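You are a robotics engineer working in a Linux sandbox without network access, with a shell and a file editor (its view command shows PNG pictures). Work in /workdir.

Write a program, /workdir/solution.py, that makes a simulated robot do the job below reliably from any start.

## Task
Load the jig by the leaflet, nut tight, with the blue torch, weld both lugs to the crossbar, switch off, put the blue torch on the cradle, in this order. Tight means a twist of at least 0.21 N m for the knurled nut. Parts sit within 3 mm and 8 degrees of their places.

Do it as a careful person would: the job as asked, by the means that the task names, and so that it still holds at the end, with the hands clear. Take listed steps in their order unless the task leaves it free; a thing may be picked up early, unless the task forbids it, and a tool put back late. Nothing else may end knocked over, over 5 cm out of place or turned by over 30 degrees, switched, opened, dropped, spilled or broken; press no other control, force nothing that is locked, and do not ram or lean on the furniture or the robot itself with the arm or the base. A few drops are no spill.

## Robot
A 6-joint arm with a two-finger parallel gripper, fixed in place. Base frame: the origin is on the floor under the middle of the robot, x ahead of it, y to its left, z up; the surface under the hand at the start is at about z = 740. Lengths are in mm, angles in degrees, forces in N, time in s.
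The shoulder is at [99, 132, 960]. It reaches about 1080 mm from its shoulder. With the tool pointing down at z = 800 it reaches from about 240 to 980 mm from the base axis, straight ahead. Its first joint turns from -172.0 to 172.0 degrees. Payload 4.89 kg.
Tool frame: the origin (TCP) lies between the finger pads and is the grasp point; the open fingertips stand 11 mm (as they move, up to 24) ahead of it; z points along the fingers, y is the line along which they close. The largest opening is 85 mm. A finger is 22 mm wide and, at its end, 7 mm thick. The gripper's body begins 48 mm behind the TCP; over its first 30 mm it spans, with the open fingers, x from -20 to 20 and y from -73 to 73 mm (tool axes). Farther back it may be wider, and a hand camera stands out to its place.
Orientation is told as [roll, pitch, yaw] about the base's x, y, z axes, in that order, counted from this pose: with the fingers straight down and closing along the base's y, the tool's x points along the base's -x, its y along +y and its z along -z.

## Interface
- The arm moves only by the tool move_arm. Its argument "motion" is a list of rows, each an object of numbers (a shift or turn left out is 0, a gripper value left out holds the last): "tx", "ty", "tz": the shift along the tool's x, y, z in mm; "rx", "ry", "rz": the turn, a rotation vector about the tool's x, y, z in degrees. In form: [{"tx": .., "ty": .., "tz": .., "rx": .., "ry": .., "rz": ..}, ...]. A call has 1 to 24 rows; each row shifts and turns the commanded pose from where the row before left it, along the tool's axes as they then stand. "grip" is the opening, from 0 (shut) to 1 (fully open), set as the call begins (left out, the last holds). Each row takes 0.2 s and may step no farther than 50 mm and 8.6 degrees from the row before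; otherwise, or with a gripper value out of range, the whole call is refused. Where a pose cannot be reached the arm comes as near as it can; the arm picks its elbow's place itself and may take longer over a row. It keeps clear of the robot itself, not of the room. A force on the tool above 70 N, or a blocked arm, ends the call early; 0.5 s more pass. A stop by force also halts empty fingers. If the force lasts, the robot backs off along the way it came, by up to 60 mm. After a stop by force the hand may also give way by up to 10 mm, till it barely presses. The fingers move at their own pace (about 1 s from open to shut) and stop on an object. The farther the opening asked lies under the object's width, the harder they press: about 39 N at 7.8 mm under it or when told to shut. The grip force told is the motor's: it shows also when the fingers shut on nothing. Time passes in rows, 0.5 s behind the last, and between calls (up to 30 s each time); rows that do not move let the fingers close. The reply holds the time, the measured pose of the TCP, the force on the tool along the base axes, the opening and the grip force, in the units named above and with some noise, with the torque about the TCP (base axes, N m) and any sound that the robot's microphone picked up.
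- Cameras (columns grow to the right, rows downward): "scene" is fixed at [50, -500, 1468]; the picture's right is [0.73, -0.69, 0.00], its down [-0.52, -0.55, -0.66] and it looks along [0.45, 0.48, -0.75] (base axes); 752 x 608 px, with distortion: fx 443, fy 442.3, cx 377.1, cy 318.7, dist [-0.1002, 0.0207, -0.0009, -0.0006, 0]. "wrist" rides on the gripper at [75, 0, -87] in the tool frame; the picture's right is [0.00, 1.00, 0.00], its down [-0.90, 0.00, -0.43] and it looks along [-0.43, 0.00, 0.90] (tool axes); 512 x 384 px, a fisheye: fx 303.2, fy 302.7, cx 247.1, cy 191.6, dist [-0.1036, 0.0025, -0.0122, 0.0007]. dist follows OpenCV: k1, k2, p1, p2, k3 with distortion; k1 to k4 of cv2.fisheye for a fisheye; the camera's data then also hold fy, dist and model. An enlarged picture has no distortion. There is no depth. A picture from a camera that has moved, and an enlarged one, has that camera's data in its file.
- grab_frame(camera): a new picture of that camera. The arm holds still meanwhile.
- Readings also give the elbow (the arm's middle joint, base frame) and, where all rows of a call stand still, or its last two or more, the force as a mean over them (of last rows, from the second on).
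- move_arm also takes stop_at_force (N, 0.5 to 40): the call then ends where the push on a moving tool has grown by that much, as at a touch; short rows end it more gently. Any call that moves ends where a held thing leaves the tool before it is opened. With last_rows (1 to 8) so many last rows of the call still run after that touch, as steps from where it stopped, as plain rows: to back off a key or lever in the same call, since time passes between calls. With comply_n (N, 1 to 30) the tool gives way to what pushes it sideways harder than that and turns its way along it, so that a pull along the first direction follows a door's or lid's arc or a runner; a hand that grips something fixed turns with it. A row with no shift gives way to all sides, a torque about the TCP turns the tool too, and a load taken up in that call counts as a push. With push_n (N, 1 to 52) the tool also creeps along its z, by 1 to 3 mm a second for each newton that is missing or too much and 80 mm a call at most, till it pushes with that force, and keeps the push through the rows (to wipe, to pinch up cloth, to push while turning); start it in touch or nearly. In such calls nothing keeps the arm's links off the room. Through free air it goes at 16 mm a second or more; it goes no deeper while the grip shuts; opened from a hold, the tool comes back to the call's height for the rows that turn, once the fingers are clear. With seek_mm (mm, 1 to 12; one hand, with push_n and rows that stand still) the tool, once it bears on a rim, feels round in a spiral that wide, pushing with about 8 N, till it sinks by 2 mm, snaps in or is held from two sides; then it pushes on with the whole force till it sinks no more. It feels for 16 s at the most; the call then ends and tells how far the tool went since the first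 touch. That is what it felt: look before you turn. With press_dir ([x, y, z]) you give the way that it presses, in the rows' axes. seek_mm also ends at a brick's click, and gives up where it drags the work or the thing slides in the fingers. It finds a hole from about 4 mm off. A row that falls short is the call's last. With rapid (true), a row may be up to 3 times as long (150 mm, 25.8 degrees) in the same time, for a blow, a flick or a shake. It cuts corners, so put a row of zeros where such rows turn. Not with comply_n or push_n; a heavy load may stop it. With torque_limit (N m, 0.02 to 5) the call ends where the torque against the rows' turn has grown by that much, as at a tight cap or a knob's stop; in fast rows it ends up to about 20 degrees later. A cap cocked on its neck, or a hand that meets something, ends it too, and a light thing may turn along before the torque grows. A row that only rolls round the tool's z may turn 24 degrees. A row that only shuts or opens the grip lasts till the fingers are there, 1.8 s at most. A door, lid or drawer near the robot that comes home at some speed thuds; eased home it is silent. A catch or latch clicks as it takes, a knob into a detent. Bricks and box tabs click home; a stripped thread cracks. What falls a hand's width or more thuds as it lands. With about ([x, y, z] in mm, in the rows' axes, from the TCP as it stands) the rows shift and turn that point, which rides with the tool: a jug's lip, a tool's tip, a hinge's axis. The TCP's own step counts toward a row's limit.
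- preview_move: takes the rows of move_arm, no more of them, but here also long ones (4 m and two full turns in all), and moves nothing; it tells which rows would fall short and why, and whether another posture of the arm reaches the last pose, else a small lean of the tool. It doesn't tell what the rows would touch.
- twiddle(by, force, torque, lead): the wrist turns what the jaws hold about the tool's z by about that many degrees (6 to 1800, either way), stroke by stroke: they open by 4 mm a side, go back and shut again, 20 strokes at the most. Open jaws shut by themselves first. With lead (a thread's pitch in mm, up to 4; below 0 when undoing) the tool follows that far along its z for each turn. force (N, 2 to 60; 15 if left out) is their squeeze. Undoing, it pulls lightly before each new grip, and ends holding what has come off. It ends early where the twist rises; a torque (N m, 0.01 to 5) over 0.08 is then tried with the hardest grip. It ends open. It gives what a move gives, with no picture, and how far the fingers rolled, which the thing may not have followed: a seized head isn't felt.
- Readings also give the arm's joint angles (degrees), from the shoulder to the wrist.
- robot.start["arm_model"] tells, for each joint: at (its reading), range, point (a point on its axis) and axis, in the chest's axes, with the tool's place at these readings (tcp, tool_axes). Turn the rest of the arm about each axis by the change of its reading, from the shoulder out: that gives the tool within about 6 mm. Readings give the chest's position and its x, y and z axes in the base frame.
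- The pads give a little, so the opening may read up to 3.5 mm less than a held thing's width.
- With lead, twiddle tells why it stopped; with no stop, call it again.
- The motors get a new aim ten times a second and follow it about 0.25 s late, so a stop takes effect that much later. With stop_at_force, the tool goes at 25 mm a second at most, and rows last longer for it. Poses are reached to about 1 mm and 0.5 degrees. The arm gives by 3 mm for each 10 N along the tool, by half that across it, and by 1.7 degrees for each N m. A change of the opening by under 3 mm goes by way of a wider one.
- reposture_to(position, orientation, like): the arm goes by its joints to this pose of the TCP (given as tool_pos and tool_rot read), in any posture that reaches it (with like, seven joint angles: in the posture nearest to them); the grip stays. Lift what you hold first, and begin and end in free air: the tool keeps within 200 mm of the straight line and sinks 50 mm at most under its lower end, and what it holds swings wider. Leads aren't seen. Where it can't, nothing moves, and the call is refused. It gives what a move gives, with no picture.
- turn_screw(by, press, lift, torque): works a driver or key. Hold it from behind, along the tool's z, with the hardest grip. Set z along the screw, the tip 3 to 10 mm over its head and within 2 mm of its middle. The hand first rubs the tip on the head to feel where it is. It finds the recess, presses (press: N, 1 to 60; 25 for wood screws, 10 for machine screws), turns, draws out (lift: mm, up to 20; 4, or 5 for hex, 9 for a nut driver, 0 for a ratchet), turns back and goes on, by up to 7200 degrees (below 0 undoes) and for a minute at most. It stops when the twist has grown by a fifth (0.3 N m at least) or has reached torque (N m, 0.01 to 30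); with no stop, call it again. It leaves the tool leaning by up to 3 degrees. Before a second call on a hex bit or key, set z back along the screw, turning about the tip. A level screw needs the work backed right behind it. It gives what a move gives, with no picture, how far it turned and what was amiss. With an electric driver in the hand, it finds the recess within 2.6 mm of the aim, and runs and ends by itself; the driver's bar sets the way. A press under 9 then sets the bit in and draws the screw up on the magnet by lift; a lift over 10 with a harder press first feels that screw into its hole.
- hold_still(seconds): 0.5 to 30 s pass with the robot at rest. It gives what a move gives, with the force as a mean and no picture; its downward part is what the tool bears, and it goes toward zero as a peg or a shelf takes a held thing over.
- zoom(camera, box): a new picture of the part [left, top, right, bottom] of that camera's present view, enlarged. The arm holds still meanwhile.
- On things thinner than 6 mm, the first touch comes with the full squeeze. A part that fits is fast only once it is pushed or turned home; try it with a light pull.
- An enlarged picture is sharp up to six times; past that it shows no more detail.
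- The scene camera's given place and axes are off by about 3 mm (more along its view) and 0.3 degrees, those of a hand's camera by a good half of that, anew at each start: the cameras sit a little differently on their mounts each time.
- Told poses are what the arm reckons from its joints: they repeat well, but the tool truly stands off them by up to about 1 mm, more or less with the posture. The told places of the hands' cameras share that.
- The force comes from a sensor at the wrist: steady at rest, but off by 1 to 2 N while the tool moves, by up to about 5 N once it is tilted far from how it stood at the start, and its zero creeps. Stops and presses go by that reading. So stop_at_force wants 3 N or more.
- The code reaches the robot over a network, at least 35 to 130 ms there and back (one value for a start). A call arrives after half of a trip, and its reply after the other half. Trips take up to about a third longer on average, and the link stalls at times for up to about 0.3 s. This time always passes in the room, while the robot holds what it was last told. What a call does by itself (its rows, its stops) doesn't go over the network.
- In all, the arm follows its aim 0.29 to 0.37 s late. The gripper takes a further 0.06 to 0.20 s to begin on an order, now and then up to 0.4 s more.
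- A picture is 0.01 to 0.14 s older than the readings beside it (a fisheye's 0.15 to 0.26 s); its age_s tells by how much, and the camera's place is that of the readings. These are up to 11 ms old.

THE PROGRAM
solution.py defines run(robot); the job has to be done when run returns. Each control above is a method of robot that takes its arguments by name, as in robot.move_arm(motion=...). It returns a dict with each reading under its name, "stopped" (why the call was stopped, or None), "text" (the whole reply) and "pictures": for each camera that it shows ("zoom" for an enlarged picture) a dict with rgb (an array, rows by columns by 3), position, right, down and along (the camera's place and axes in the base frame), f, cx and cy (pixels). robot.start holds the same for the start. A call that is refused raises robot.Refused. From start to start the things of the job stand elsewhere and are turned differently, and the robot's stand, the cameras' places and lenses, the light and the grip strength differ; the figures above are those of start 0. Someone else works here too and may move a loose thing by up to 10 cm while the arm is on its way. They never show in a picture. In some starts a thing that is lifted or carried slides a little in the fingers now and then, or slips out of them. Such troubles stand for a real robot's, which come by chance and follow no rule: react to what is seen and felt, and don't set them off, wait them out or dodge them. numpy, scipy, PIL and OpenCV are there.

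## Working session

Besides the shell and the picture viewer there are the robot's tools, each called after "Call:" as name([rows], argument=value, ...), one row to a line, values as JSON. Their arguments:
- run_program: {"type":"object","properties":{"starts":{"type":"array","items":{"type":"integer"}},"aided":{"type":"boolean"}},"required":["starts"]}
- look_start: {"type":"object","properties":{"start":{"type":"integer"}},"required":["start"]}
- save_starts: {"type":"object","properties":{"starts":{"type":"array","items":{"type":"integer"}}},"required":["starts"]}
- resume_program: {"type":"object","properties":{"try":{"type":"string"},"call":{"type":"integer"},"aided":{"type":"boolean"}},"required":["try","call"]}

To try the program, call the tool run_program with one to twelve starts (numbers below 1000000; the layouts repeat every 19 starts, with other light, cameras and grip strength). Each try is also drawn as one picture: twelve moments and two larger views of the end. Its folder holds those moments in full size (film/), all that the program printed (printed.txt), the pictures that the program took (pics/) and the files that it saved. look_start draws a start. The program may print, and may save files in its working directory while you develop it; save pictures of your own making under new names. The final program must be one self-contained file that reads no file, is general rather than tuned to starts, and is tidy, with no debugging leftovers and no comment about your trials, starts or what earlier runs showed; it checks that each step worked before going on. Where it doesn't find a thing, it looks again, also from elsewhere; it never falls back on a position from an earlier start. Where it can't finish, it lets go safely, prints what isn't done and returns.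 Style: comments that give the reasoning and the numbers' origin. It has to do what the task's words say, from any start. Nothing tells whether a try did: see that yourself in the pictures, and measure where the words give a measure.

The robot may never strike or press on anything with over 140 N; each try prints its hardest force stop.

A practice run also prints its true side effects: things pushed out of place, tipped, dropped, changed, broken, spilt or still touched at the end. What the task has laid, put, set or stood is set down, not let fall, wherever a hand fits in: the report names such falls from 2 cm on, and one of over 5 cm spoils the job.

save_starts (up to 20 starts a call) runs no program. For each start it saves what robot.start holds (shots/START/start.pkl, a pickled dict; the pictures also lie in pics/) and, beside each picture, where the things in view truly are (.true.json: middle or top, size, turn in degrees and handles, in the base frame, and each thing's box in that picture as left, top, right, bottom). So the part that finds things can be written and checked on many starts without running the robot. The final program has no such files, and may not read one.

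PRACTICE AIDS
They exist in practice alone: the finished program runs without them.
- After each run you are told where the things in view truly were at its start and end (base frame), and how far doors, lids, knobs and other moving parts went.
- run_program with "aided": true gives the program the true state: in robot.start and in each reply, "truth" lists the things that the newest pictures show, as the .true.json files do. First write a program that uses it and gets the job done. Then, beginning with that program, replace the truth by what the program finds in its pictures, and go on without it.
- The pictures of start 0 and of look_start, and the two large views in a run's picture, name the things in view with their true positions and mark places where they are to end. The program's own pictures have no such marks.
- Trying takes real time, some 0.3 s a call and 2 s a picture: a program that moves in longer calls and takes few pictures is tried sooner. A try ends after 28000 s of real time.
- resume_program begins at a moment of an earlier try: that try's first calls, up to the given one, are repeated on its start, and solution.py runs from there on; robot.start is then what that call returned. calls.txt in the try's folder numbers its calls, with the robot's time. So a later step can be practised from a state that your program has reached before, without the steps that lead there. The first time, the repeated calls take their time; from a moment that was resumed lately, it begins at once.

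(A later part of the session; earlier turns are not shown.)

```bash
cd /workdir && sed -n 1,330p dev/src/7_job.py
```

```text
# ---------------------------------------------------------------- the job

FIRM = 15  # a push at which a move that should be free is broken off, if it may rub a little
SEATED = 2.5  # how near to its place a part has to come; the job allows 3


class Workshop:
    """What the robot knows of the room, and how it moves and looks in it."""

    def __init__(self, robot):
        self.robot, self.arm = robot, Arm(robot)
        self.jig = None
        self.fixed = []  # (shape, pose) of the jig, the furniture and the parts loaded so far
        self.loose = []  # (part, pose) of those still lying about
        self.mirages = []  # where a survey saw a part that a close look didn't bear out
        self.held = None  # (shape, the tool in its frame)
        self.surveys = 0
        self.stale = True  # whether the loose parts have to be looked for before the next step

    def others(self, *without):
        return [thing for thing in self.fixed + self.loose if thing not in without]

    def last_joint(self):
        return self.arm.reading["joint angles"][-1]

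    def hand(self, opening=0):
        """Points of the hand and of what it holds, in the tool's frame."""
        points = hand_points(min(85, round(max(self.arm.opening, opening))))
        if self.held:
            shape, grip = self.held
            points = np.vstack([points, grip.inverse(shape.body)])
        return points

    def check(self, stop=None):
        """After a move: is the load still in the fingers, and did the move get to its end?"""
        if self.held and self.arm.opening < 5:
            name, self.held = self.held[0].name, None
            raise Lost(f"the {name} slipped out of the fingers")
        if stop:
            raise Upset(stop)

    def rise(self):
        """Up to cruising height."""
        top = way_out(self.arm.pose, self.hand(), Solids(self.others()))[1]
        if norm(top.p - self.arm.pose.p) > 2:
            self.check(self.arm.feel(top, FIRM, 10))

    def travel(self, target, opening=None, down=True, rest=0):
        """Up, across and, slowly and ready to stop at a touch, down to the target."""
        self.rise()
        room, points = Solids(self.others()), self.hand(opening or 0)
        top = way_out(target, points, room)[1]
        grip = {} if opening is None else {"grip": opening / 85}
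        self.check(self.arm.follow(route(self.arm.pose, top, points, room), rest, **grip))
        if down and top is not target:
            self.check(self.arm.follow(between(top, target, 10), rest, stop_at_force=TOUCH))

    def look(self, point, yaw, pitch, distance, half):
        """A picture of a point; where the view is out of reach, the camera looks out to it from nearer the robot."""
        room = Solids(self.others())
        for less in range(0, 45, 5):
            tool = viewpoint(point, yaw, pitch - less, distance)
            if clearance(tool, hand_points(85), room) > 12 and wrist_cost(tool) < math.inf:
                self.travel(tool, 85, rest=2)
                return self.arm.picture(point, half)
        return None

    def close_up(self, shape, pose, others):
        """Two near pictures of a thing, from different sides."""
        points = pose(shape.points)
        half = max(50, shape.radius + 15)
        views = stereo_views(points[::len(points) // 40 + 1], max(240, 2.2 * half), Solids(others), self.last_joint())
        pictures = []
        for tool in sorted(views, key=lambda tool: norm(tool.p - self.arm.pose.p)):
            self.travel(tool, 85, rest=2)
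            pictures.append(self.arm.picture((points.min(0) + points.max(0)) / 2, half))
        return pictures

    def glimpses(self):
        """The pictures of the start, then more from a sweep round the robot."""
        for camera in ("wrist", "scene"):
            yield Picture(self.robot.start["pictures"][camera])
        begin = heading(self.arm.pose.p)
        for step in (0, 35, -35, 70, -70, 105, -105):
            azimuth = begin - math.copysign(1, begin) * step
            tool = Pose(turn(Z * azimuth) @ vec(560, 0, TABLE + 340), tool_down(azimuth))
            if posture(tool):
                self.travel(tool, rest=2)
                yield Picture(self.robot.grab_frame(camera="wrist")["pictures"]["wrist"])

    def find_jig(self):
        """Find the jig, and learn from it how the hand camera truly sits."""
        for rough in filter(None, map(spot_jig, self.glimpses())):
            for skew in (0, 15):
                self.fixed, facing = [(JIG, rough)], heading(rough.R[:, 0]) + skew
                views = ((-90, 10), (0, 10), (90, 10), (0, -20))
                pictures = [self.look(rough.p, facing + yaw, pitch, 300, 140) for yaw, pitch in views]
                pictures = [picture for picture in pictures if picture]
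                jig, mount, score = calibrate(JIG, rough, pictures, CAMERA)
                if score > 0.8 and len(pictures) >= 3:
                    self.jig, self.arm.mount, self.fixed = jig, mount, [(JIG, jig)]
                    return True
        raise GiveUp("the jig wasn't found")

    def seems(self, part, pose):
        """Whether a part only seems to be there: the jig's label and the cradle's foot have the look of brass."""
        yellow = Solids([(Shape().block((-112, 40, 0), (10, 28, 40)), self.jig),
                         (Shape().block((0, 0, -90), (75, 36, 40)), dict(self.fixed)[CRADLE])])
        return ((part in (NUT, SPACER) and yellow.distance(pose.p)[0] < 0)
                or any(part is seen and norm(pose.p - place.p) < 10 for seen, place in self.mirages))

    def wanted(self):
        counts = {part: part.count - sum(shape is part for shape, _ in self.fixed) for part in PARTS}
        return {part: count for part, count in counts.items() if count > 0}

    def survey(self):
        """Look over the whole table, from other places each time, and note where everything is."""
        du, dv = ((0, 0), (40, 115), (-50, -70), (70, 40))[self.surveys % 4]
        self.surveys += 1
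        # The pictures are 340 wide on the table and overlap by a third.
        lanes = [self.jig((u + du, v * side + dv, -16))
                 for u, side in ((-50, 1), (170, -1)) for v in range(-460, 461, 230)]
        if norm(lanes[-1] - self.arm.pose.p) < norm(lanes[0] - self.arm.pose.p):
            lanes.reverse()
        pictures = [self.look(point, heading(self.jig.R[:, 0]), 10, 430, 170) for point in lanes]
        overview = Overview([picture for picture in pictures if picture], self.jig((75, 0, 0)), (305, 700), self.jig.R)
        if CRADLE not in dict(self.fixed):
            self.fixed = find_fixtures(overview, self.jig) or self.fixed
        if CRADLE in dict(self.fixed):
            found = find_parts(overview, self.wanted(), self.loose, self.fixed, self.seems)
            self.loose = [(part, squared(part, pose)) for part, pose in found]

    def take_stock(self, needed):
        """Survey till all is found; after two surveys it is enough to have found the part needed next."""
        for attempt in range(5):
            self.survey()
            kinds = [part for part, _ in self.loose]
            if len(kinds) == sum(self.wanted().values()) or (attempt and needed in kinds):
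                self.stale = False
                return
            if attempt == 2:
                self.mirages = []
        raise GiveUp(f"no {needed.name} was found")

    def free_spots(self, part, room):
        """Points of the table's top that have room for a part and the fingers, the nearest to the jig first."""
        spots = self.jig(grid(range(-60, 101, 40), range(-480, 481, 30), [-16]))
        spots = spots[room.distance(spots + 16 * Z, 200) > part.radius + 35]
        return sorted(spots, key=lambda spot: norm(spot - self.jig.p))

    def release(self, opening, up):
        self.held = None
        self.arm.grip(opening)
        self.check(self.arm.feel(self.arm.pose.shifted(up * Z), FIRM))

    def regard_held(self):
        """See how the thing truly sits in the fingers now."""
        shape, grip = self.held
        expected = self.arm.pose @ grip.inverse
        picture = self.arm.picture(expected(shape.points).mean(0), shape.radius + 20)
        pose, score = in_fingers(shape, expected, picture, self.others())
        if score < 0.35:
            raise Upset(f"the {shape.name} doesn't sit in the fingers as it should")
        self.held = shape, pose.inverse @ picture.tool


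class Loader(Workshop):
    """Takes parts from where they lie to where they belong."""

    def examine(self, thing):
        """Take a close look at a loose part. Returns its new entry and the pictures."""
        part, guess = thing
        pictures = self.close_up(part, guess, self.others(thing))
        pose, score = pinpoint(part, guess, pictures, self.others(thing))
        self.loose.remove(thing)
        if score < 0.45:
            self.mirages.append(thing)
            raise Lost(f"the {part.name} isn't where it was seen")
        self.loose.append((part, pose))
        return self.loose[-1], pictures

    def plan(self, thing, goals, *without):
        return plan_carry(*thing, goals, Solids(self.others(thing, *without)), self.last_joint())

    def plan_aside(self, thing, goal=None):
        """A plan to set a part down on a free spot of the table; with a goal, so that it can go there next."""
        part, pose = thing
        room = Solids(self.others(thing))
        # A round part that is upside down takes two quarter turns, with a rest on its side in between.
        rest = turn(X * 99.5 if part is PIN else X * 90) if part.round and pose.axis[2] < 0.2 else np.eye(3)
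        for spot in self.free_spots(part, room)[:24:6]:
            plans = []
            for yaw in [0] if part.round and rest[2, 2] > 0.9 else range(0, 360, 45):
                there = resting(part, spot, turn(Z * yaw) @ rest)
                onward = goal and plan_carry(part, there, alike(part, goal), room, 0)
                plan = (onward or not goal) and self.plan(thing, alike(part, there))
                if plan:
                    plans.append((plan.cost + (onward.cost if onward else 0), plan))
            if plans:
                return min(plans, key=lambda option: option[0])[1]
        return None

    def pick(self, thing, pictures, plan):
        part, others = thing[0], self.others(thing)
        up = headroom(part, plan.grip, plan.start)
        self.travel((plan.start @ plan.grip).shifted(up * Z), plan.opening, rest=2)
        # A last look from just above: the part may have been moved while the arm was on its way.
        pictures = pictures + [self.arm.picture(plan.start.p, part.radius + 20)]
        slack = (2, 2, 0.5, 0.5, 0.5, 0.1 if part.round else 2)
        pose = fit(part, plan.start, pictures, others, slack, reaches=(1.5, 0.8))[0]
        self.loose.remove(thing)
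        if any(seen.score(pose) < 0.4 for seen in sightings(part, pose, pictures[-1:], others)):
            raise Lost(f"the {part.name} has been moved")
        tool = pose @ plan.grip
        self.loose.append((part, squared(part, pose)))
        self.check(self.arm.move(tool.shifted(up * Z)))
        if self.arm.feel(tool, step=4) and norm(self.arm.pose.p - tool.p) > 2.5:
            self.arm.feel(self.arm.pose.shifted(up * Z), FIRM)
            raise Upset(f"the fingers met something on the way to the {part.name}")
        self.arm.grip(0)
        self.loose.pop()
        if not -4 < self.arm.opening - part.width < 2:
            self.release(plan.opening, up)
            raise Lost(f"the fingers didn't close on the {part.name}")
        self.held = part, plan.grip @ Pose(tool.inverse(self.arm.pose.p) * (1, 0, 1))
        self.check(self.arm.feel(tool.shifted(up * Z), FIRM, 4))

    def put(self, goal, depth):
        """Lower the held part over its guide till it sits, and let go. Where it misses, try round about."""
        part = self.held[0]
        # A lug passes the crossbar's top edge 2.5 mm off, and comes in sideways just over its peg.
        aside = self.jig.R @ vec(0, -2.5, 0) if part is LUG and depth else vec(0, 0, 0)
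        # The first shifted try is away from the crossbar.
        misses = np.array(ring(0.9, 0, 4) + ring(1.7, 0, 6)) @ (self.jig.R @ turn(Z * -90)).T
        for miss in [vec(0, 0, 0)] * 2 + list(misses):
            if not miss.any():
                self.travel((goal @ self.held[1]).shifted(Z * (depth + 5) + aside), down=False, rest=2)
                self.regard_held()
            tool = (goal @ self.held[1]).shifted(miss)
            if clearance(tool, hand_points(part.width), Solids(self.others())) < 0:
                raise Upset(f"the {part.name} has shifted too far in the fingers")
            over = tool.shifted(Z * (depth + 3))
            if not (self.arm.feel(over.shifted(aside), step=8) or self.arm.move(over)):
                self.arm.feel(tool.shifted(-3 * Z), 8, max(2, (depth + 7) / 23))
            self.check()
            if SEATED < self.arm.pose.p[2] - tool.p[2] < depth - 6:
                self.ease_home(tool)
            here = self.arm.pose.p
            if here[2] - tool.p[2] < SEATED:
                return self.release(part.width + 8, headroom(part, self.held[1], goal))
            self.check(self.arm.feel(Pose(np.r_[here[:2], max(over.p[2], here[2] + 3)], tool.R), FIRM))
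        raise Upset(f"the {part.name} won't go to its place")

    def ease_home(self, tool):
        """Work a part that binds on its guide farther down, giving way sideways."""
        for _ in range(3):
            here = self.arm.pose
            self.arm.move(here.shifted(Z * (tool.p[2] - 2 - here.p[2])), 1.5, stop_at_force=16, comply_n=2.5)
            self.check()
            if self.arm.pose.p[2] - tool.p[2] < SEATED or here.p[2] - self.arm.pose.p[2] < 1:
                return

    def set_down(self):
        """Set the held part on a free spot of the table just as it hangs, to take it anew from there."""
        (part, grip), room = self.held, Solids(self.others())
        poses = [resting(part, spot, (self.arm.pose @ grip.inverse).R) for spot in self.free_spots(part, room)[:30]]
        pose = max(poses, key=lambda pose: min(6, clearance((pose @ grip).shifted(Z * 10), self.hand(), room)))
        self.travel((pose @ grip).shifted(Z * 25))
        self.arm.feel((pose @ grip).shifted(-6 * Z), step=2)
        self.check()
        self.loose.append((part, squared(part, pose)))
        self.release(part.width + 8, headroom(part, grip, pose))

    def set_aside(self, thing, goal=None):
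        thing, pictures = self.examine(thing)
        plan = self.plan_aside(thing, goal)
        if not plan:
            raise Lost(f"there is no grip on the {thing[0].name}")
        self.pick(thing, pictures, plan)
        self.put(plan.goal, 0)
        self.loose.append((thing[0], squared(thing[0], plan.goal)))

    def make_room(self, thing, goal):
        """Move what keeps a part from its place: the part itself to a handier spot, or else its neighbour."""
        part, pose = thing
        if not self.plan_aside(thing, goal):
            for other in self.loose:
                near = min(norm(other[1].p - place.p) for place in (pose, goal)) < other[0].radius + 120
                if other is not thing and near and self.plan(thing, alike(part, goal) + alike(part, pose), other):
                    return self.set_aside(other)
        return self.set_aside(thing, goal)

    def seat(self, part, goal, *without):
        """Where a part truly sits on its guide, and how sure that is."""
        others, slack = self.others(*without), (1, 1, 3, 1, 1, 0.1 if part.round else 3)
        pictures = self.close_up(part, goal, others)
        tries = [fit(part, goal.shifted(Z * up), pictures, others, slack) for up in (0, -8, 6, 12, 20, 30)]
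        return max(tries, key=lambda t: t[1] - 0.003 * norm(t[0].p - goal.p))

    def try_step(self, part, place, depth):
        """One go at a step of the leaflet. It tells whether the part is loaded: a go may only make room."""
        if self.held:
            self.set_down()
        if self.stale:
            self.take_stock(part)
        goal = self.jig @ place
        goals = alike(part, goal)
        # Of two alike, the one nearer the jig goes first: it is the likelier to be in the way.
        things = sorted((t for t in self.loose if t[0] is part), key=lambda t: norm(t[1].p - self.jig.p))
        if not things:
            raise Lost(f"no {part.name} is in sight")
        thing = next((t for t in things if self.plan(t, goals)), things[0])
        for other in self.loose:
            if other is not thing and Solids([other]).distance(goal(part.body)).min() < 4:
                return self.set_aside(other)
        thing, pictures = self.examine(thing)
        plan = self.plan(thing, goals)
        if not plan:
            return self.make_room(thing, goal)
        self.pick(thing, pictures, plan)
        self.put(plan.goal, depth)
        pose, score = self.seat(part, goal)
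        if score < 0.45:
            raise Lost(f"the {part.name} isn't seen in its place")
        # The job allows 3 mm and 8 degrees. A nut may rest at any height on the thread.
        if norm(pose.p - goal.p) > (9 if part is NUT else 2.8) or angle(pose.axis, goal.axis) > 5:
            self.loose.append((part, squared(part, pose)))
            raise Upset(f"the {part.name} doesn't sit right")
```

```bash
cd /workdir && sed -n 330,700p dev/src/7_job.py
```

```text
            raise Upset(f"the {part.name} doesn't sit right")
        self.fixed.append((part, goal))
        return True

    def try_tighten(self):
        """Run the nut down. It is tight when the twist has risen and it is seen to lie on the strap."""
        nut, tight = dict(self.fixed)[NUT], self.jig((0, 38, 64))
        # The fingertips end 3.5 above the strap.
        grips = [Pose(nut.p + Z * (fingertip(NUT.width) - 4.5), tool_down(yaw)) for yaw in range(0, 360, 15)]
        tool = min(grips, key=wrist_cost)
        self.travel(tool.shifted(Z * 20), NUT.width + 16)
        self.check(self.arm.move(tool.shifted(Z * 20)) or self.arm.feel(tool, step=2))
        for _ in range(6):
            # 0.3 N m leaves a margin over the 0.21 asked for. The stud is an M8: 1.25 mm a turn.
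            self.arm.reading = self.robot.twiddle(by=1800, force=15, torque=0.3, lead=1.25)
            if self.arm.reading["stopped"] or tool.p[2] - self.arm.pose.p[2] > nut.p[2] - tight[2] + 2:
                break
        firm = "torque" in (self.arm.reading["stopped"] or "")
        self.release(NUT.width + 16, 25)
        pose, score = self.seat(NUT, Pose(tight), self.fixed[-1])
        self.fixed[-1] = NUT, Pose(np.r_[tight[:2], np.clip(pose.p[2], tight[2], nut.p[2])]) if score > 0.45 else nut
        return firm and score > 0.45 and pose.p[2] - tight[2] < SEATED


class Welder(Loader):
    """Works the torch. Its button clicks on and off; one hand can press it only while the cradle bears the torch."""

    def __init__(self, robot):
        super().__init__(robot)
        self.live = False
        self.home = None  # the torch's pose on the cradle
        self.taken = None  # the grip in which it left the cradle
        self.regrips = 0
        self.unwelded = {}  # for each seam, a picture from before
        self.gaps = collections.Counter()  # for each seam, how many passes in a row left a gap

    def torch_things(self):
        return [thing for thing in self.fixed if thing[0] in (TORCH, LEAD)]

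    def note_torch(self, pose):
        self.fixed = [thing for thing in self.fixed if thing not in self.torch_things()]
        if pose:
            self.fixed += [(TORCH, pose), (LEAD, pose)]

    def locate_torch(self):
        guess, others = dict(self.fixed).get(TORCH, self.home), self.others(*self.torch_things())
        pictures = self.close_up(TORCH, guess, others)
        tries = [fit(TORCH, guess @ Pose(X * along), pictures, others, (4, 4, 3, 3, 2, 4)) for along in (0, 8, -8)]
        pose, score = max(tries, key=lambda t: t[1])
        if score < 0.4:
            raise Upset("the torch isn't seen on its cradle")
        self.note_torch(pose)
        self.home = self.home or pose
        return pose

    def press_button(self):
        """Press the button with the shut fingers; it has switched if it clicked."""
        torch = self.locate_torch()
        room, options = Solids(self.others()), []
        for yaw, pitch in itertools.product(range(0, 360, 30), (0, -10, -20)):
            R = tool_down(heading(torch.R[:, 0]) + yaw, pitch)
            # Leaning fingers press with an edge.
            tool = Pose(torch(BUTTON) - R @ vec(7 if pitch else 0, 0, fingertip(0)), R)
            options.append((wrist_cost(tool, self.last_joint()) + abs(pitch) / 10, tool))
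        tool = cheapest(options, lambda tool: crowding(tool.shifted(Z * 10), [0], room, 25))[1]
        if tool is None:
            raise Upset("the button is out of reach")
        self.travel(tool.shifted(Z * 25), 0)
        self.check(self.arm.feel(tool.shifted(Z * 8)))
        self.arm.feel(tool.shifted(-9 * Z), 10, 1)  # the button goes in by 4, and the arm gives by 3
        clicked = "click" in self.arm.reading["text"]
        self.live ^= clicked
        self.check(self.arm.move(tool.shifted(Z * 25), 10))
        if not clicked:
            raise Upset("the button didn't click")

    def take_torch(self):
        """Grip the handle from above, at its balance; leaning back, if the reach allows, shows the camera more."""
        torch = self.locate_torch()
        room = Solids(self.others(*self.torch_things()))
        options = [((20 - pitch) / 10, Pose((10, 0, 10), tool_down(180, pitch))) for pitch in range(20, -31, -5)]
        grip = cheapest(options, lambda grip: crowding(torch @ grip, (30, 54), room, 40))[1]
        if grip is None:
            raise Upset("the torch is out of reach")
        tool = torch @ grip
        self.travel(tool.shifted(Z * 40), 54)
        self.check(self.arm.move(tool.shifted(Z * 40)) or self.arm.feel(tool))
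        self.arm.grip(0)
        if not 26 < self.arm.opening < 33:
            self.release(54, 40)
            raise Upset("the fingers didn't close on the torch")
        self.note_torch(None)
        self.taken = grip @ Pose(tool.inverse(self.arm.pose.p) * (1, 0, 1))
        self.held = TORCH, self.taken
        self.check(self.arm.feel(tool.shifted(Z * 30), FIRM + 3))  # it weighs 3 N

    def rest_torch(self):
        """Lower the torch into its cradle till that bears it, and let go."""
        self.travel((self.home @ self.held[1]).shifted(Z * 30), down=False, rest=2)
        self.regard_held()
        tool = self.home @ self.held[1]
        self.check(self.arm.feel(tool.shifted(Z * 22)) or self.arm.move(tool.shifted(Z * 22)))
        self.arm.feel(tool.shifted(-5 * Z), 8, 1.5)
        self.check()
        if self.arm.pose.p[2] - tool.p[2] > 4:
            self.arm.feel(tool.shifted(Z * 30), FIRM + 3)
            raise Upset("the torch doesn't sink into its cradle")
        self.note_torch(self.home)
        self.release(54, 40)

    def view_seam(self, seam):
        """A picture down into a seam's corner, past the side of the held torch."""
        self.travel(viewpoint(seam((0, -50, 0)), heading(seam.R[:, 0]) - 90, 20, 290, -17), rest=2)
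        return self.arm.picture(seam.p, 34)

    def run_bead(self, seam, first, last):
        """Lead the wire along the corner. The welder's label asks for 3 to 8 mm/s: a millimetre a row makes 5."""
        level = seam.R @ turn(Z * 90)  # a level torch points its nozzle into the corner at 50 degrees

        def tool(u, back=0):
            return Pose(seam((u, -0.9, 0.4)) - level @ (WIRE_TIP + back * NOZZLE), level) @ self.held[1]

        self.travel(tool(first + 2.5, 25), rest=2)
        self.regard_held()
        # From one picture the wire of a torch that has slid is less sure than that of one fresh from the cradle.
        if norm(self.held[1].inverse.p - self.taken.inverse.p) > 3 and self.regrips < 2:
            self.regrips += 1
            self.rest_torch()
            raise Upset("the torch slid in the fingers")
        self.check(self.arm.move(tool(first + 2.5, 10), 10, rest=1))
        run = [tool(u) for u in np.arange(first, last - 0.1, -1.02)]
        self.check(self.arm.follow([tool(first + 1.5, 3)] + run + [tool(last - 1, 8), tool(last - 1, 25)]))

    def try_weld(self, middle):
        """Weld a lug's 44 mm seam, or the stretch of it that shows no bead yet."""
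        seam = self.jig @ Pose((middle, -20, 28))
        if not self.held:
            if not self.live:
                self.press_button()
            self.take_torch()
        picture = self.view_seam(seam)
        # A bead changes over a third of the strip; without one, next to nothing changes.
        bare = np.flatnonzero(bead_cover(self.unwelded.setdefault(middle, picture), picture, seam) < 0.12)
        if len(bare):
            self.run_bead(seam, 5.5 * bare[-1] - 16, 5.5 * bare[0] - 22.5)
            bare = np.flatnonzero(bead_cover(self.unwelded[middle], self.view_seam(seam), seam) < 0.12)
        if len(bare) == 8:
            self.live = False
            self.rest_torch()
            raise Upset("the torch struck no arc")
        self.gaps[middle] = self.gaps[middle] + 1 if len(bare) else 0
        return self.gaps[middle] in (0, 3)  # yet more passes might burn through the tube

    def try_switch_off(self):
        if self.held and self.held[0] is TORCH:
            self.rest_torch()
        if self.live:
            self.press_button()
        return True

    def try_put_away(self):
        """Take the torch, now off, and put it squarely on its cradle for good."""
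        if not self.held:
            self.take_torch()
        self.rest_torch()
        return norm(self.locate_torch().p - self.home.p) < 8

    def try_empty_hand(self):
        if self.held and self.held[0] is not TORCH:
            self.set_down()
        return self.try_switch_off()

    def withdraw(self):
        if self.held:
            # Nothing better has worked: lower the thing till it bears on something, and let go.
            self.arm.feel(self.arm.pose.shifted(Z * (TABLE - 5 - lowest(self.arm.pose, self.hand()))))
            self.release(self.arm.opening + 10, 50)
        if self.jig:
            self.travel(Pose(self.jig((0, -100, 260)), tool_down(heading(self.jig.p))), 85)
        return True

    def persist(self, action, *arguments):
        """Try an action till it tells that it worked."""
        for _ in range(10):
            try:
                if action(*arguments):
                    return
            except (Upset, self.robot.Refused) as upset:
                print("Once more:", upset)
                self.stale |= isinstance(upset, Lost)
        raise GiveUp("it went wrong too often")


def run(robot):
    job = Welder(robot)
    agenda = ([("find the jig", job.find_jig)]
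              + [(f"load a {step.part.name}", job.try_step, *step) for step in STEPS]
              + [("tighten the nut", job.try_tighten),
                 ("weld the first lug", job.try_weld, 45), ("weld the second lug", job.try_weld, -45),
                 ("switch off", job.try_switch_off), ("put the torch on the cradle", job.try_put_away)])
    # However the job goes, the torch is left off and the hand empty and out of the way.
    closing = [("set down the load and leave the torch off", job.try_empty_hand), ("take the hand away", job.withdraw)]
    undone = []
    for item in agenda + closing:
        name, action, *arguments = item
        if undone and item not in closing:
            undone.append(name)
            continue
        try:
            job.persist(action, *arguments)
        except GiveUp as reason:
            print(f"Can't {name}: {reason}.")
            undone.append(name)
    if any(job.gaps.values()):
        undone.append("close a gap in a bead")
    print(f"Not done: {', '.join(undone)}." if undone else "The job is done.")
```

```bash
cd /workdir && cat dev/src/3_vision.py dev/src/4_search.py
```

```text
# ---------------------------------------------------------------- seeing

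# The hand camera on its mount, in the tool's frame (columns: right, down, along).
CAMERA = Pose((75, 0, -87.4), turn(Y * -25.55) @ turn(Z * 90))
CLEAR_EDGE = 0.04  # relative step of brightness per pixel that stands well above the grain


def pixels(lens, q):
    """Where points given in a camera's frame fall in its picture."""
    x = q[:, :2] / np.maximum(q[:, 2:], 1.0)
    r = np.linalg.norm(x, axis=1, keepdims=True) + 1e-9
    if lens.get("model") == "fisheye":
        a = np.arctan(r)
        x = x / r * a * np.polyval(np.r_[lens["dist"][::-1], 1], a * a)
    elif "dist" in lens:
        x = x * np.polyval(np.r_[lens["dist"][1::-1], 1], np.minimum(r * r, 3))
    return x * (lens["f"], lens.get("fy", lens["f"])) + (lens["cx"], lens["cy"])


def sample(image, uv):
    uv = uv.astype(np.float32)
    return cv2.remap(image, uv[..., 0], uv[..., 1], cv2.INTER_LINEAR)


def structure(rgb, blur):
    """Structure tensor of the colours, relative to the brightness round about: alike in bright and dim light."""
    image = cv2.GaussianBlur(rgb.astype(np.float32), (0, 0), blur)
    level = cv2.GaussianBlur(image, (0, 0), 4) + 20
    gx, gy = (cv2.Sobel(image, cv2.CV_32F, i, 1 - i, scale=0.125) / level for i in (1, 0))
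    return np.dstack([(gx * gx).mean(2), (gx * gy).mean(2), (gy * gy).mean(2)])


def edge_strength(tensor, nx, ny):
    """How much more the picture changes along the normal (nx, ny) than across it."""
    xx, xy, yy = tensor[..., 0], tensor[..., 1], tensor[..., 2]
    along = np.maximum(xx * nx * nx + 2 * xy * nx * ny + yy * ny * ny, 0)
    return np.maximum(np.sqrt(along) - 1.5 * np.sqrt(np.maximum(xx + yy - along, 0)), 0)


class Picture:
    def __init__(self, data, tool_position=None, opening=85.0, mount=CAMERA):
        """With tool_position it is the hand camera's; then its place follows from the tool's and the mount."""
        self.rgb, self.lens, self.opening = data["rgb"], data, opening
        axes = Rotation.from_matrix(np.c_[data["right"], data["down"], data["along"]]).as_matrix()
        self.camera = Pose(data["position"], axes)
        self.tensor = structure(self.rgb, 1.0)
        self.dim = np.percentile(self.rgb.max(2), 30) / 255  # about the brightness of the dark table
        self.tool = None
        if tool_position is not None:
            self.tool = Pose(tool_position, axes @ CAMERA.R.T)
            self.camera = self.tool @ mount

    def project(self, points):
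        return pixels(self.lens, self.camera.inverse(np.atleast_2d(points)))

    def pixel(self, point):
        """The size of a pixel there, in mm."""
        return norm(point - self.camera.p) / self.lens["f"]

    def shows(self, points, margin=4):
        uv = self.project(points)
        return ((uv > margin) & (uv < vec(*self.rgb.shape[1::-1]) - margin)).all(1)

    def plan(self, corner, size, step):
        """The xy plane of the pose `corner` as seen from above, and which of it is in view."""
        # The mapping is smooth, so every eighth point is enough.
        x, y = np.meshgrid(*(step * (np.arange(0, n, 8) + 3.5) for n in size))
        uv = self.project(corner(np.c_[x.ravel(), y.ravel(), np.zeros(x.size)])).reshape(*x.shape, 2)
        uv = cv2.resize(uv.astype(np.float32), None, fx=8, fy=8)[:size[1], :size[0]]
        return sample(self.rgb, uv), ((uv > 4) & (uv < np.float32(self.rgb.shape[1::-1]) - 4)).all(2)


class Sighting:
    """The edges of a shape that one picture should show, about where the shape is thought to be."""

    def __init__(self, picture, shape, pose, others):
        self.picture = picture
        eye = picture.camera.p
        points, tangents = shape.edges(pose.inverse(eye))
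        keep = picture.shows(pose(points))
        if keep.any():
            keep[keep] = ~Solids([(shape, pose)]).hide(pose(points[keep]), eye)
        self.own = max(1, keep.sum())
        if keep.any():
            hand = [(make(picture.opening), picture.tool) for make in (finger_shape, palm_shape)]
            keep[keep] = ~Solids(list(others) + hand).hide(pose(points[keep]), eye)
        self.points, self.tangents = points[keep], tangents[keep]

    def profiles(self, pose, reach):
        """Edge strength within `reach` mm across each edge; also the offsets in mm, and the planes' normals."""
        picture, points, tangents = self.picture, pose(self.points), self.tangents @ pose.R.T
        rays = points - picture.camera.p
        normals = unit(np.cross(tangents, rays))
        uv = picture.project(points)
        along = unit(picture.project(points + 0.1 * tangents) - uv)
        across = np.c_[-along[:, 1], along[:, 0]]
        per_mm = ((picture.project(points + 0.1 * normals) - uv) * across).sum(1) * 10
        width = max(reach * np.median(np.abs(per_mm)), 1.0)
        steps = np.linspace(-width, width, 2 * math.ceil(2 * width) + 1)
        tensor = sample(picture.tensor, uv[:, None] + across[:, None] * steps[:, None])
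        return edge_strength(tensor, across[:, :1], across[:, 1:]), steps / per_mm[:, None], normals

    def match(self, pose, reach, nearest=False):
        """For each edge point: how far along its normal the likeliest edge lies, and how much that counts."""
        strength, offsets, normals = self.profiles(pose, 1.3 * reach)
        before, at, after = strength[:, :-2], strength[:, 1:-1], strength[:, 2:]
        t = np.linspace(-1, 1, strength.shape[1])[1:-1]
        worth = np.sqrt(np.minimum(at, CLEAR_EDGE) if nearest else at) * (1 - 0.7 * t * t)
        worth *= (at >= before) & (at > after)
        i, k = np.arange(len(worth)), worth.argmax(1)
        a, b, c = before[i, k], at[i, k], after[i, k]
        between = np.clip(0.5 * (a - c) / np.minimum(a - 2 * b + c, -1e-6), -0.5, 0.5)
        offset = offsets[i, k + 1] + between * (offsets[:, 1] - offsets[:, 0])
        return offset, np.minimum(b / CLEAR_EDGE, 1) ** 2 * (worth[i, k] > 0), normals

    def score(self, pose):
        """The share of the edges that the picture bears out, 0 to 1."""
        tolerance = max(0.5, 0.8 * self.picture.pixel(pose.p))
        offset, weight, _ = self.match(pose, 2 * tolerance, nearest=True)
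        return float((np.sqrt(weight) * np.clip(2 - np.abs(offset) / tolerance, 0, 1)).mean())


def sightings(shape, pose, pictures, others):
    seen = [Sighting(picture, shape, pose, others) for picture in pictures]
    return [s for s in seen if len(s.points) >= max(12, 0.3 * s.own)]


def equations(seen, pose, reach):
    """Weighted linear equations for a small shift and turn (radians, about its origin) of a shape."""
    for s in seen:
        offset, weight, normals = s.match(pose, reach)
        points = pose(s.points)
        pixel = s.picture.pixel(pose.p)
        # The errors within a picture go together, so a whole picture counts like one fine measurement.
        weight = np.sqrt(weight / (1 + (offset / max(reach / 2, pixel)) ** 2) / len(offset)) / (0.03 + 0.15 * pixel)
        yield s, points, normals * weight[:, None], offset * weight


def fit(shape, pose, pictures, others=(), slack=(5, 5, 1, 1, 1, 10), axes=np.eye(3), reaches=(3, 1.5, 0.8)):
    """Fit a shape to pictures. `slack`: how far its place and turn may be off along and about `axes`.

    Returns the pose and the share of its edges that the pictures bear out.
    """
    prior = np.kron(np.eye(2), axes.T) / np.r_[slack[:3], np.radians(slack[3:])][:, None]
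    start = pose
    for reach in reaches:
        seen = sightings(shape, pose, pictures, others)
        if not seen:
            return pose, 0.0
        for _ in range(3):
            A = [prior]
            b = [prior @ np.r_[start.p - pose.p, np.radians(turn_of(start.R @ pose.R.T))]]
            for _, points, normals, offset in equations(seen, pose, reach):
                A.append(np.c_[normals, np.cross(points - pose.p, normals)])
                b.append(offset)
            step = np.linalg.lstsq(np.vstack(A), np.concatenate(b), rcond=None)[0]
            pose = Pose(pose.p + step[:3], turn(np.degrees(step[3:])) @ pose.R)
    return pose, float(np.average([s.score(pose) for s in seen], weights=[len(s.points) for s in seen]))


def calibrate(shape, pose, pictures, mount):
    """Fit a level shape and the hand camera's mount together, from pictures taken all round it."""
    # The mount is told to within about 2 mm and 0.2 degrees.
    prior = np.diag(np.r_[0, 0, 0, 1e4, 1e4, 0, [1 / 3] * 3, [1 / math.radians(0.4)] * 3])
    for reach in (6, 4, 2, 1.2, 0.8):
        seen = sightings(shape, pose, pictures, ())
        for _ in range(3):
            A = [prior]
            b = [prior @ np.r_[[0] * 6, CAMERA.p - mount.p, np.radians(turn_of(CAMERA.R @ mount.R.T))]]
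            for s, points, normals, offset in equations(seen, pose, reach):
                R, eye = s.picture.tool.R, s.picture.camera.p
                A.append(np.c_[normals, np.cross(points - pose.p, normals),
                               -normals @ R, -np.cross(points - eye, normals) @ R])
                b.append(offset)
            step = np.linalg.lstsq(np.vstack(A), np.concatenate(b), rcond=None)[0]
            pose = Pose(pose.p + step[:3], turn(np.degrees(step[3:6])) @ pose.R)
            mount = Pose(mount.p + step[6:9], turn(np.degrees(step[9:])) @ mount.R)
            for picture in pictures:
                picture.camera = picture.tool @ mount
    return pose, mount, min((s.score(pose) for s in seen), default=0.0)


# ---------------------------------------------------------------- searching

# Hue from, hue to, least and most saturation of the things' colours, with room for the cameras' casts.
COLOURS = {"blue": (195, 240, 0.35, 1), "red": (340, 372, 0.35, 1), "copper": (12, 40, 0.28, 1),
           "brass": (37, 80, 0.25, 1), "grey": (0, 360, 0, 0.33), "shiny": (0, 360, 0, 0.33)}
BINS = 8  # directions of edges told apart in a search
CELL = 2.0


def colour_masks(rgb, dim):
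    hue, saturation, value = cv2.split(cv2.cvtColor(rgb.astype(np.float32) / 255, cv2.COLOR_RGB2HSV))
    masks = {name: ((hue - a) % 360 <= b - a) & (saturation >= least) & (saturation <= most)
             for name, (a, b, least, most) in COLOURS.items()}
    masks["brass"] |= (hue > 45) & (hue < 100) & (saturation > 0.1) & (value > 0.92)  # in a glare
    masks["shiny"] &= value > 1.35 * dim
    return masks


def colour_share(shape, pose, pictures, others):
    """The share of a shape's visible surface that has its colour."""
    points, hits = pose([point for _, point in shape.spots]), []
    for picture in pictures:
        hidden = Solids([(shape, pose), *others]).hide(points, picture.camera.p)
        masks = colour_masks(sample(picture.rgb, picture.project(points)[None]), picture.dim)
        hits += [masks[shape.spots[i][0]][0, i] for i in np.flatnonzero(picture.shows(points) & ~hidden)]
    return float(np.mean(hits)) if hits else 0.0


class Overview:
    """Pictures laid together as seen from above, to try a shape's outline at every place at once.

    At each height the pictures agree only about the edges that truly lie at that height.
    """

    def __init__(self, pictures, centre, half, R=np.eye(3)):
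        """It covers `half` round the centre, along the axes R."""
        self.pictures = pictures
        self.size = 2 * np.ceil(np.ones(2) * half / CELL).astype(int)
        self.frame = Pose(np.r_[centre[:2], 0], R) @ Pose(np.r_[-self.size * CELL / 2, 0])
        self.flat = [self._flatten(picture) for picture in pictures]
        self.layers = {}

    def _flatten(self, picture):
        """One picture on the table's plane: a map for each edge direction and colour, and its weight."""
        camera = self.frame.inverse @ picture.camera
        eye, n = camera.p, 2 * min(400, int(self.size.max() * CELL / 2) + 60)
        middle = eye[:2] + camera.axis[:2] * (TABLE - eye[2]) / camera.axis[2]
        low = middle - n / 2
        rgb, inside = picture.plan(self.frame @ Pose(np.r_[low, TABLE]), (n, n), 1.0)
        x, y = np.meshgrid(*(np.arange(n, dtype=np.float32) + np.float32(low[i] - eye[i]) for i in (0, 1)))
        steep = 1 / (1 + (x * x + y * y) / np.float32(eye[2] - TABLE) ** 2)
        weight = cv2.erode(inside.astype(np.uint8), np.ones((5, 5))) * steep ** 3

        def shrunk(values):
            return cv2.resize(255 * values * weight, (n // 2, n // 2), interpolation=cv2.INTER_AREA).astype(np.uint8)

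        tensor, maps = structure(rgb, 1.0), []
        for a in np.arange(BINS) * math.pi / BINS:
            strength = edge_strength(tensor, np.float32(-math.sin(a)), np.float32(math.cos(a)))
            maps.append(shrunk(cv2.dilate(strength / (strength + CLEAR_EDGE), np.ones((2, 2)))))
        maps += [shrunk(mask.astype(np.float32)) for mask in colour_masks(rgb, picture.dim).values()]
        return eye, low + 0.5, maps + [shrunk(1)]

    def layer(self, z, channel):
        z = 4 * round(z / 4)
        if (z, channel) not in self.layers:
            total = np.zeros(self.size[::-1], np.float32)
            for eye, low, maps in self.flat:
                scale = (eye[2] - TABLE) / max(eye[2] - z, 1)
                warp = np.c_[scale * np.eye(2), (eye[:2] * (1 - scale) - low) / CELL]
                total += cv2.warpAffine(maps[channel], warp, tuple(map(int, self.size)),
                                        flags=cv2.INTER_LINEAR | cv2.WARP_INVERSE_MAP)
            self.layers[z, channel] = (total + 3 if channel == -1 else
                                       (255 * total / self.layer(z, -1)).astype(np.uint8))
        return self.layers[z, channel]

    def _sum(self, points, channels):
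        w, h = self.size
        total = np.zeros((h, w), np.uint16)
        for (x, y, z), channel in zip(points, channels):
            i, j = round(x / CELL), round(y / CELL)
            if abs(i) < w and abs(j) < h:
                part = self.layer(z, channel)[max(j, 0):h + min(j, 0), max(i, 0):w + min(i, 0)]
                total[max(-j, 0):h - max(j, 0), max(-i, 0):w - max(i, 0)] += part
        return total / np.float32(255 * max(1, len(points)))

    def guesses(self, shape, rest, z, yaws):
        """Poses of a shape at height z, turned from upright by `rest`, the likeliest first."""
        eye, solids = 1e4 * rest[2], Solids([(shape, Pose())])
        points, tangents = shape.edges(eye)
        keep = np.flatnonzero(~solids.hide(points, eye) & (np.abs(tangents @ rest[2]) < 0.9))
        keep = keep[::len(keep) // 120 + 1]
        spots = np.array([point for _, point in shape.spots])
        shown = np.flatnonzero(~solids.hide(spots, eye))
        colours = [BINS + list(COLOURS).index(shape.spots[i][0]) for i in shown]
        tried = [Pose(Z * z, self.frame.R.T @ turn(Z * yaw) @ rest) for yaw in yaws]
        best, which = np.zeros(self.size[::-1], np.float32), np.zeros(self.size[::-1], int)
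        for k, pose in enumerate(tried):
            t = tangents[keep] @ pose.R.T
            bins = np.round(np.arctan2(t[:, 1], t[:, 0]) * BINS / math.pi).astype(int) % BINS
            score = self._sum(pose(points[keep]), bins) * (0.2 + self._sum(pose(spots[shown]), colours))
            which[score > best] = k
            best = np.maximum(best, score)
        for _ in range(80):
            j, i = np.unravel_index(best.argmax(), best.shape)
            if best[j, i] < 0.08:
                break
            yield self.frame @ tried[which[j, i]].shifted(CELL * vec(i, j, 0))
            cv2.circle(best, (int(i), int(j)), 5, 0, -1)


def all_round(shape, sweep=360):
    """Yaws so close together that no point of the outline is over 3 mm from its place."""
    return np.linspace(0, sweep, max(12, round(math.radians(sweep) * shape.radius / 6)), endpoint=False)


def best_views(pictures, shape, pose, count=4):
    """The pictures that show most of a shape, the nearest first."""
    points = pose(shape.points[::4])
    worth = [picture.shows(points).mean() / picture.pixel(pose.p) for picture in pictures]
    return [pictures[i] for i in np.argsort(worth)[::-1][:count] if worth[i] > 0]


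def confirm(shape, guess, pictures, others):
    """Fit a guess; the score joins its edges and its colour."""
    views = best_views(pictures, shape, guess)
    lean = 1 if angle(guess.axis, Z) < 5 else 10
    pose, score = fit(shape, guess, views, others, (5, 5, 1, lean, lean, 10), reaches=(4, 2, 1))
    return score and score * min(1.0, 0.2 + colour_share(shape, pose, views, others)), pose


def could_rest(part, pose, room):
    """Whether a part could be there: it neither cuts into anything nor hangs in the air, give or take 6.5 mm."""
    points = pose(part.body)
    return abs(min(room.distance(points).min(), points[:, 2].min() - TABLE)) < 6.5


def candidates(part, overview, others, count):
    """Scored poses of a part in every way that it may rest, on the table or on a board or the jig."""
    room = Solids(others)
    for rest, floor in itertools.product(part.rests, (TABLE, TABLE + 15)):
        upright = rest[2, 2] > 0.99
        yaws = [0] if upright and part.round else all_round(part, 180 if part in (BAR, STRAP, BUSH) else 360)
        guesses = overview.guesses(part, rest, floor - (part.body @ rest[2]).min(), yaws)
        for guess in itertools.islice((g for g in guesses if could_rest(part, g, room)), count):
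            score, pose = confirm(part, guess, overview.pictures, others)
            if could_rest(part, pose, room):
                yield score * (1 if upright else 0.9), part, pose


def find_fixtures(overview, jig):
    """The boards, the leaflet and the torch on its cradle, as (shape, pose); None if the torch isn't seen."""
    found = [(JIG, jig)]
    facing = heading(jig.R[:, 0]) - 90 + np.arange(-45, 45, 1.5)  # the leaflet faces the jig
    for shape, z, yaws in ((PIN_BOARD, TABLE + 12, None), (LUG_BOARD, TABLE + 12, None),
                           (LEAFLET, TABLE, facing), (TORCH, TABLE + 95, None)):
        guesses = overview.guesses(shape, np.eye(3), z, all_round(shape) if yaws is None else yaws)
        score, pose = max((confirm(shape, guess, overview.pictures, found) for guess in itertools.islice(guesses, 4)),
                          key=lambda c: c[0], default=(0, None))
        if score > 0.15:
            found.append((shape, pose))
        elif shape is TORCH:
            return None
    return found + [(LEAD, pose), (CRADLE, pose)]


def find_parts(overview, wanted, earlier, others, false):
    """The likeliest places of the wanted parts ({part: how many}), as (part, pose), the surest first.

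    `earlier` places are tried too; `false` tells where a part only seems to be.
    """
    found = []
    for count in (4, 12):
        short = [part for part in wanted if sum(p is part for p, _ in found) < wanted[part]]
        known = others + found
        options = [c for part in short for c in candidates(part, overview, known, count if part.round else count // 2)]
        for part, pose in earlier:
            score, pose = confirm(part, pose, overview.pictures, known)
            options.append((score, part, pose))
        for score, part, pose in sorted(options, key=lambda c: -c[0]):
            if (score > 0.38 and sum(p is part for p, _ in found) < wanted.get(part, 0) and not false(part, pose)
                    and Solids(found).distance(pose(part.body)).min() > -3
                    and all(norm(pose.p - other.p) > 8 for _, other in found)):
                found.append((part, pose))
    return found


def squared(part, pose):
    """The same pose, made exactly upright if it nearly is, and with a round part's x axis level."""
    R = min((pose.R @ like for like in part.likes), key=lambda R: -round(R[2, 2], 3))
    tilt = angle(R[:, 2], Z)
    if part.round:
        return Pose(pose.p, turn(Z * (heading(R[:, 2]) + 90)) @ turn(X * tilt) if tilt > 3 else np.eye(3))
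    return Pose(pose.p, R if tilt > 3 else swing(R[:, 2], Z) @ R)


def pinpoint(part, guess, pictures, others):
    """A part's pose and score from close pictures, whichever way it rests near the guess."""
    def polish(pose, lean):
        pose, rise = fit(part, pose, pictures, others, (3, 3, 3, lean, lean, 8))[0], 2
        height = pose(part.body)[:, 2].min() - TABLE
        if height < 5:  # the table's height is better known than two pictures can tell it
            pose, rise = pose.shifted(-height * Z), 0.1
        pose, score = fit(part, pose, pictures, others, (2, 2, rise, lean / 3, lean / 3, 3), reaches=(1.5, 0.8))
        return squared(part, pose), score * min(1.0, 0.3 + colour_share(part, pose, pictures, others))

    options = [confirm(part, guess, pictures, others)]
    if options[0][0] < 0.75 and part.round:
        overview = Overview(pictures, guess.p, 40)
        options += [(score, pose) for score, _, pose in candidates(part, overview, others, 3)]
    pose = squared(part, max(options, key=lambda o: o[0])[1])
    leaning = polish(pose, 8)
    if pose.axis[2] > 0.95:
        # A flat part's tilt is hard to tell, and it is seldom tilted.
        upright = polish(Pose(pose.p, swing(pose.axis, Z) @ pose.R), 0.1)
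        if upright[1] > leaning[1] - 0.05:
            return upright
    return leaning


def spot_jig(picture):
    """A rough pose of the jig: two yellow rings 170 apart, and the yellow label that tells its ends apart."""
    low, step = vec(-400, -1100), 1.5
    rgb = picture.plan(Pose(np.r_[low, TABLE + 16]), (1067, 1467), step)[0].astype(np.float32)
    yellow = (np.minimum(rgb[..., 0], rgb[..., 1]) - rgb[..., 2]) / (rgb.max(2) + 15) > 0.27
    _, _, stats, centres = cv2.connectedComponentsWithStats(
        cv2.morphologyEx(yellow.astype(np.uint8), cv2.MORPH_CLOSE, np.ones((5, 5))))
    area = stats[:, cv2.CC_STAT_AREA] * step ** 2
    blobs = centres[(area > 120) & (area < 900)] * step + low
    found = []
    for a, b in itertools.permutations(blobs, 2):
        if abs(norm(b - a) - 170) < 8:
            pose = Pose(np.r_[(a + b) / 2, TABLE + 16], turn(Z * heading(b - a)))
            label = np.linalg.norm(blobs - pose((-112, 40, 0))[:2], axis=1).min()
            found.append((label + abs(norm(b - a) - 170), pose))
    error, pose = min(found, key=lambda f: f[0], default=(math.inf, None))
    return pose if error < 12 else None


def in_fingers(shape, expected, picture, others):
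    """The pose and score of a held thing. The pads centre it; it can only slide and pivot between them."""
    tool = picture.tool

    def refine(guess, slide, pivot):
        return fit(shape, guess, [picture], others, (slide, 0.4, slide, 0.4, pivot, 0.4), tool.R, (2, 1, 0.6))

    pose, score = refine(expected, 1.2, 0.6)
    if score < 0.8:
        down = unit(-Z + tool.R[2, 1] * tool.R[:, 1])
        for drop, pivot in itertools.product((0, 3, 6, 10, 14), (0, 5, -5, 12, -12)):
            R = turn(tool.R[:, 1] * pivot)
            other, worth = refine(Pose(tool.p + R @ (expected.p - tool.p) + drop * down, R @ expected.R), 2, 4)
            if worth > score + 0.05:
                pose, score = other, worth
    return pose, score


def bead_cover(before, after, seam):
    """For each eighth of a seam, the share of a strip along its corner that has taken on another look."""
    points = seam(grid(np.arange(-21.75, 22, 0.5), np.arange(-3.5, 3.6, 0.5), [0]))
    old, new = (np.log(sample(p.rgb, p.project(points).reshape(88, -1, 2)).mean(2) + 15) for p in (before, after))
    near = np.ones((3, 3))  # the two pictures may be half a millimetre apart
    changed = (new > cv2.dilate(old, near) + 0.25) | (new < cv2.erode(old, near) - 0.25)
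    return changed.reshape(8, -1).mean(1)
```

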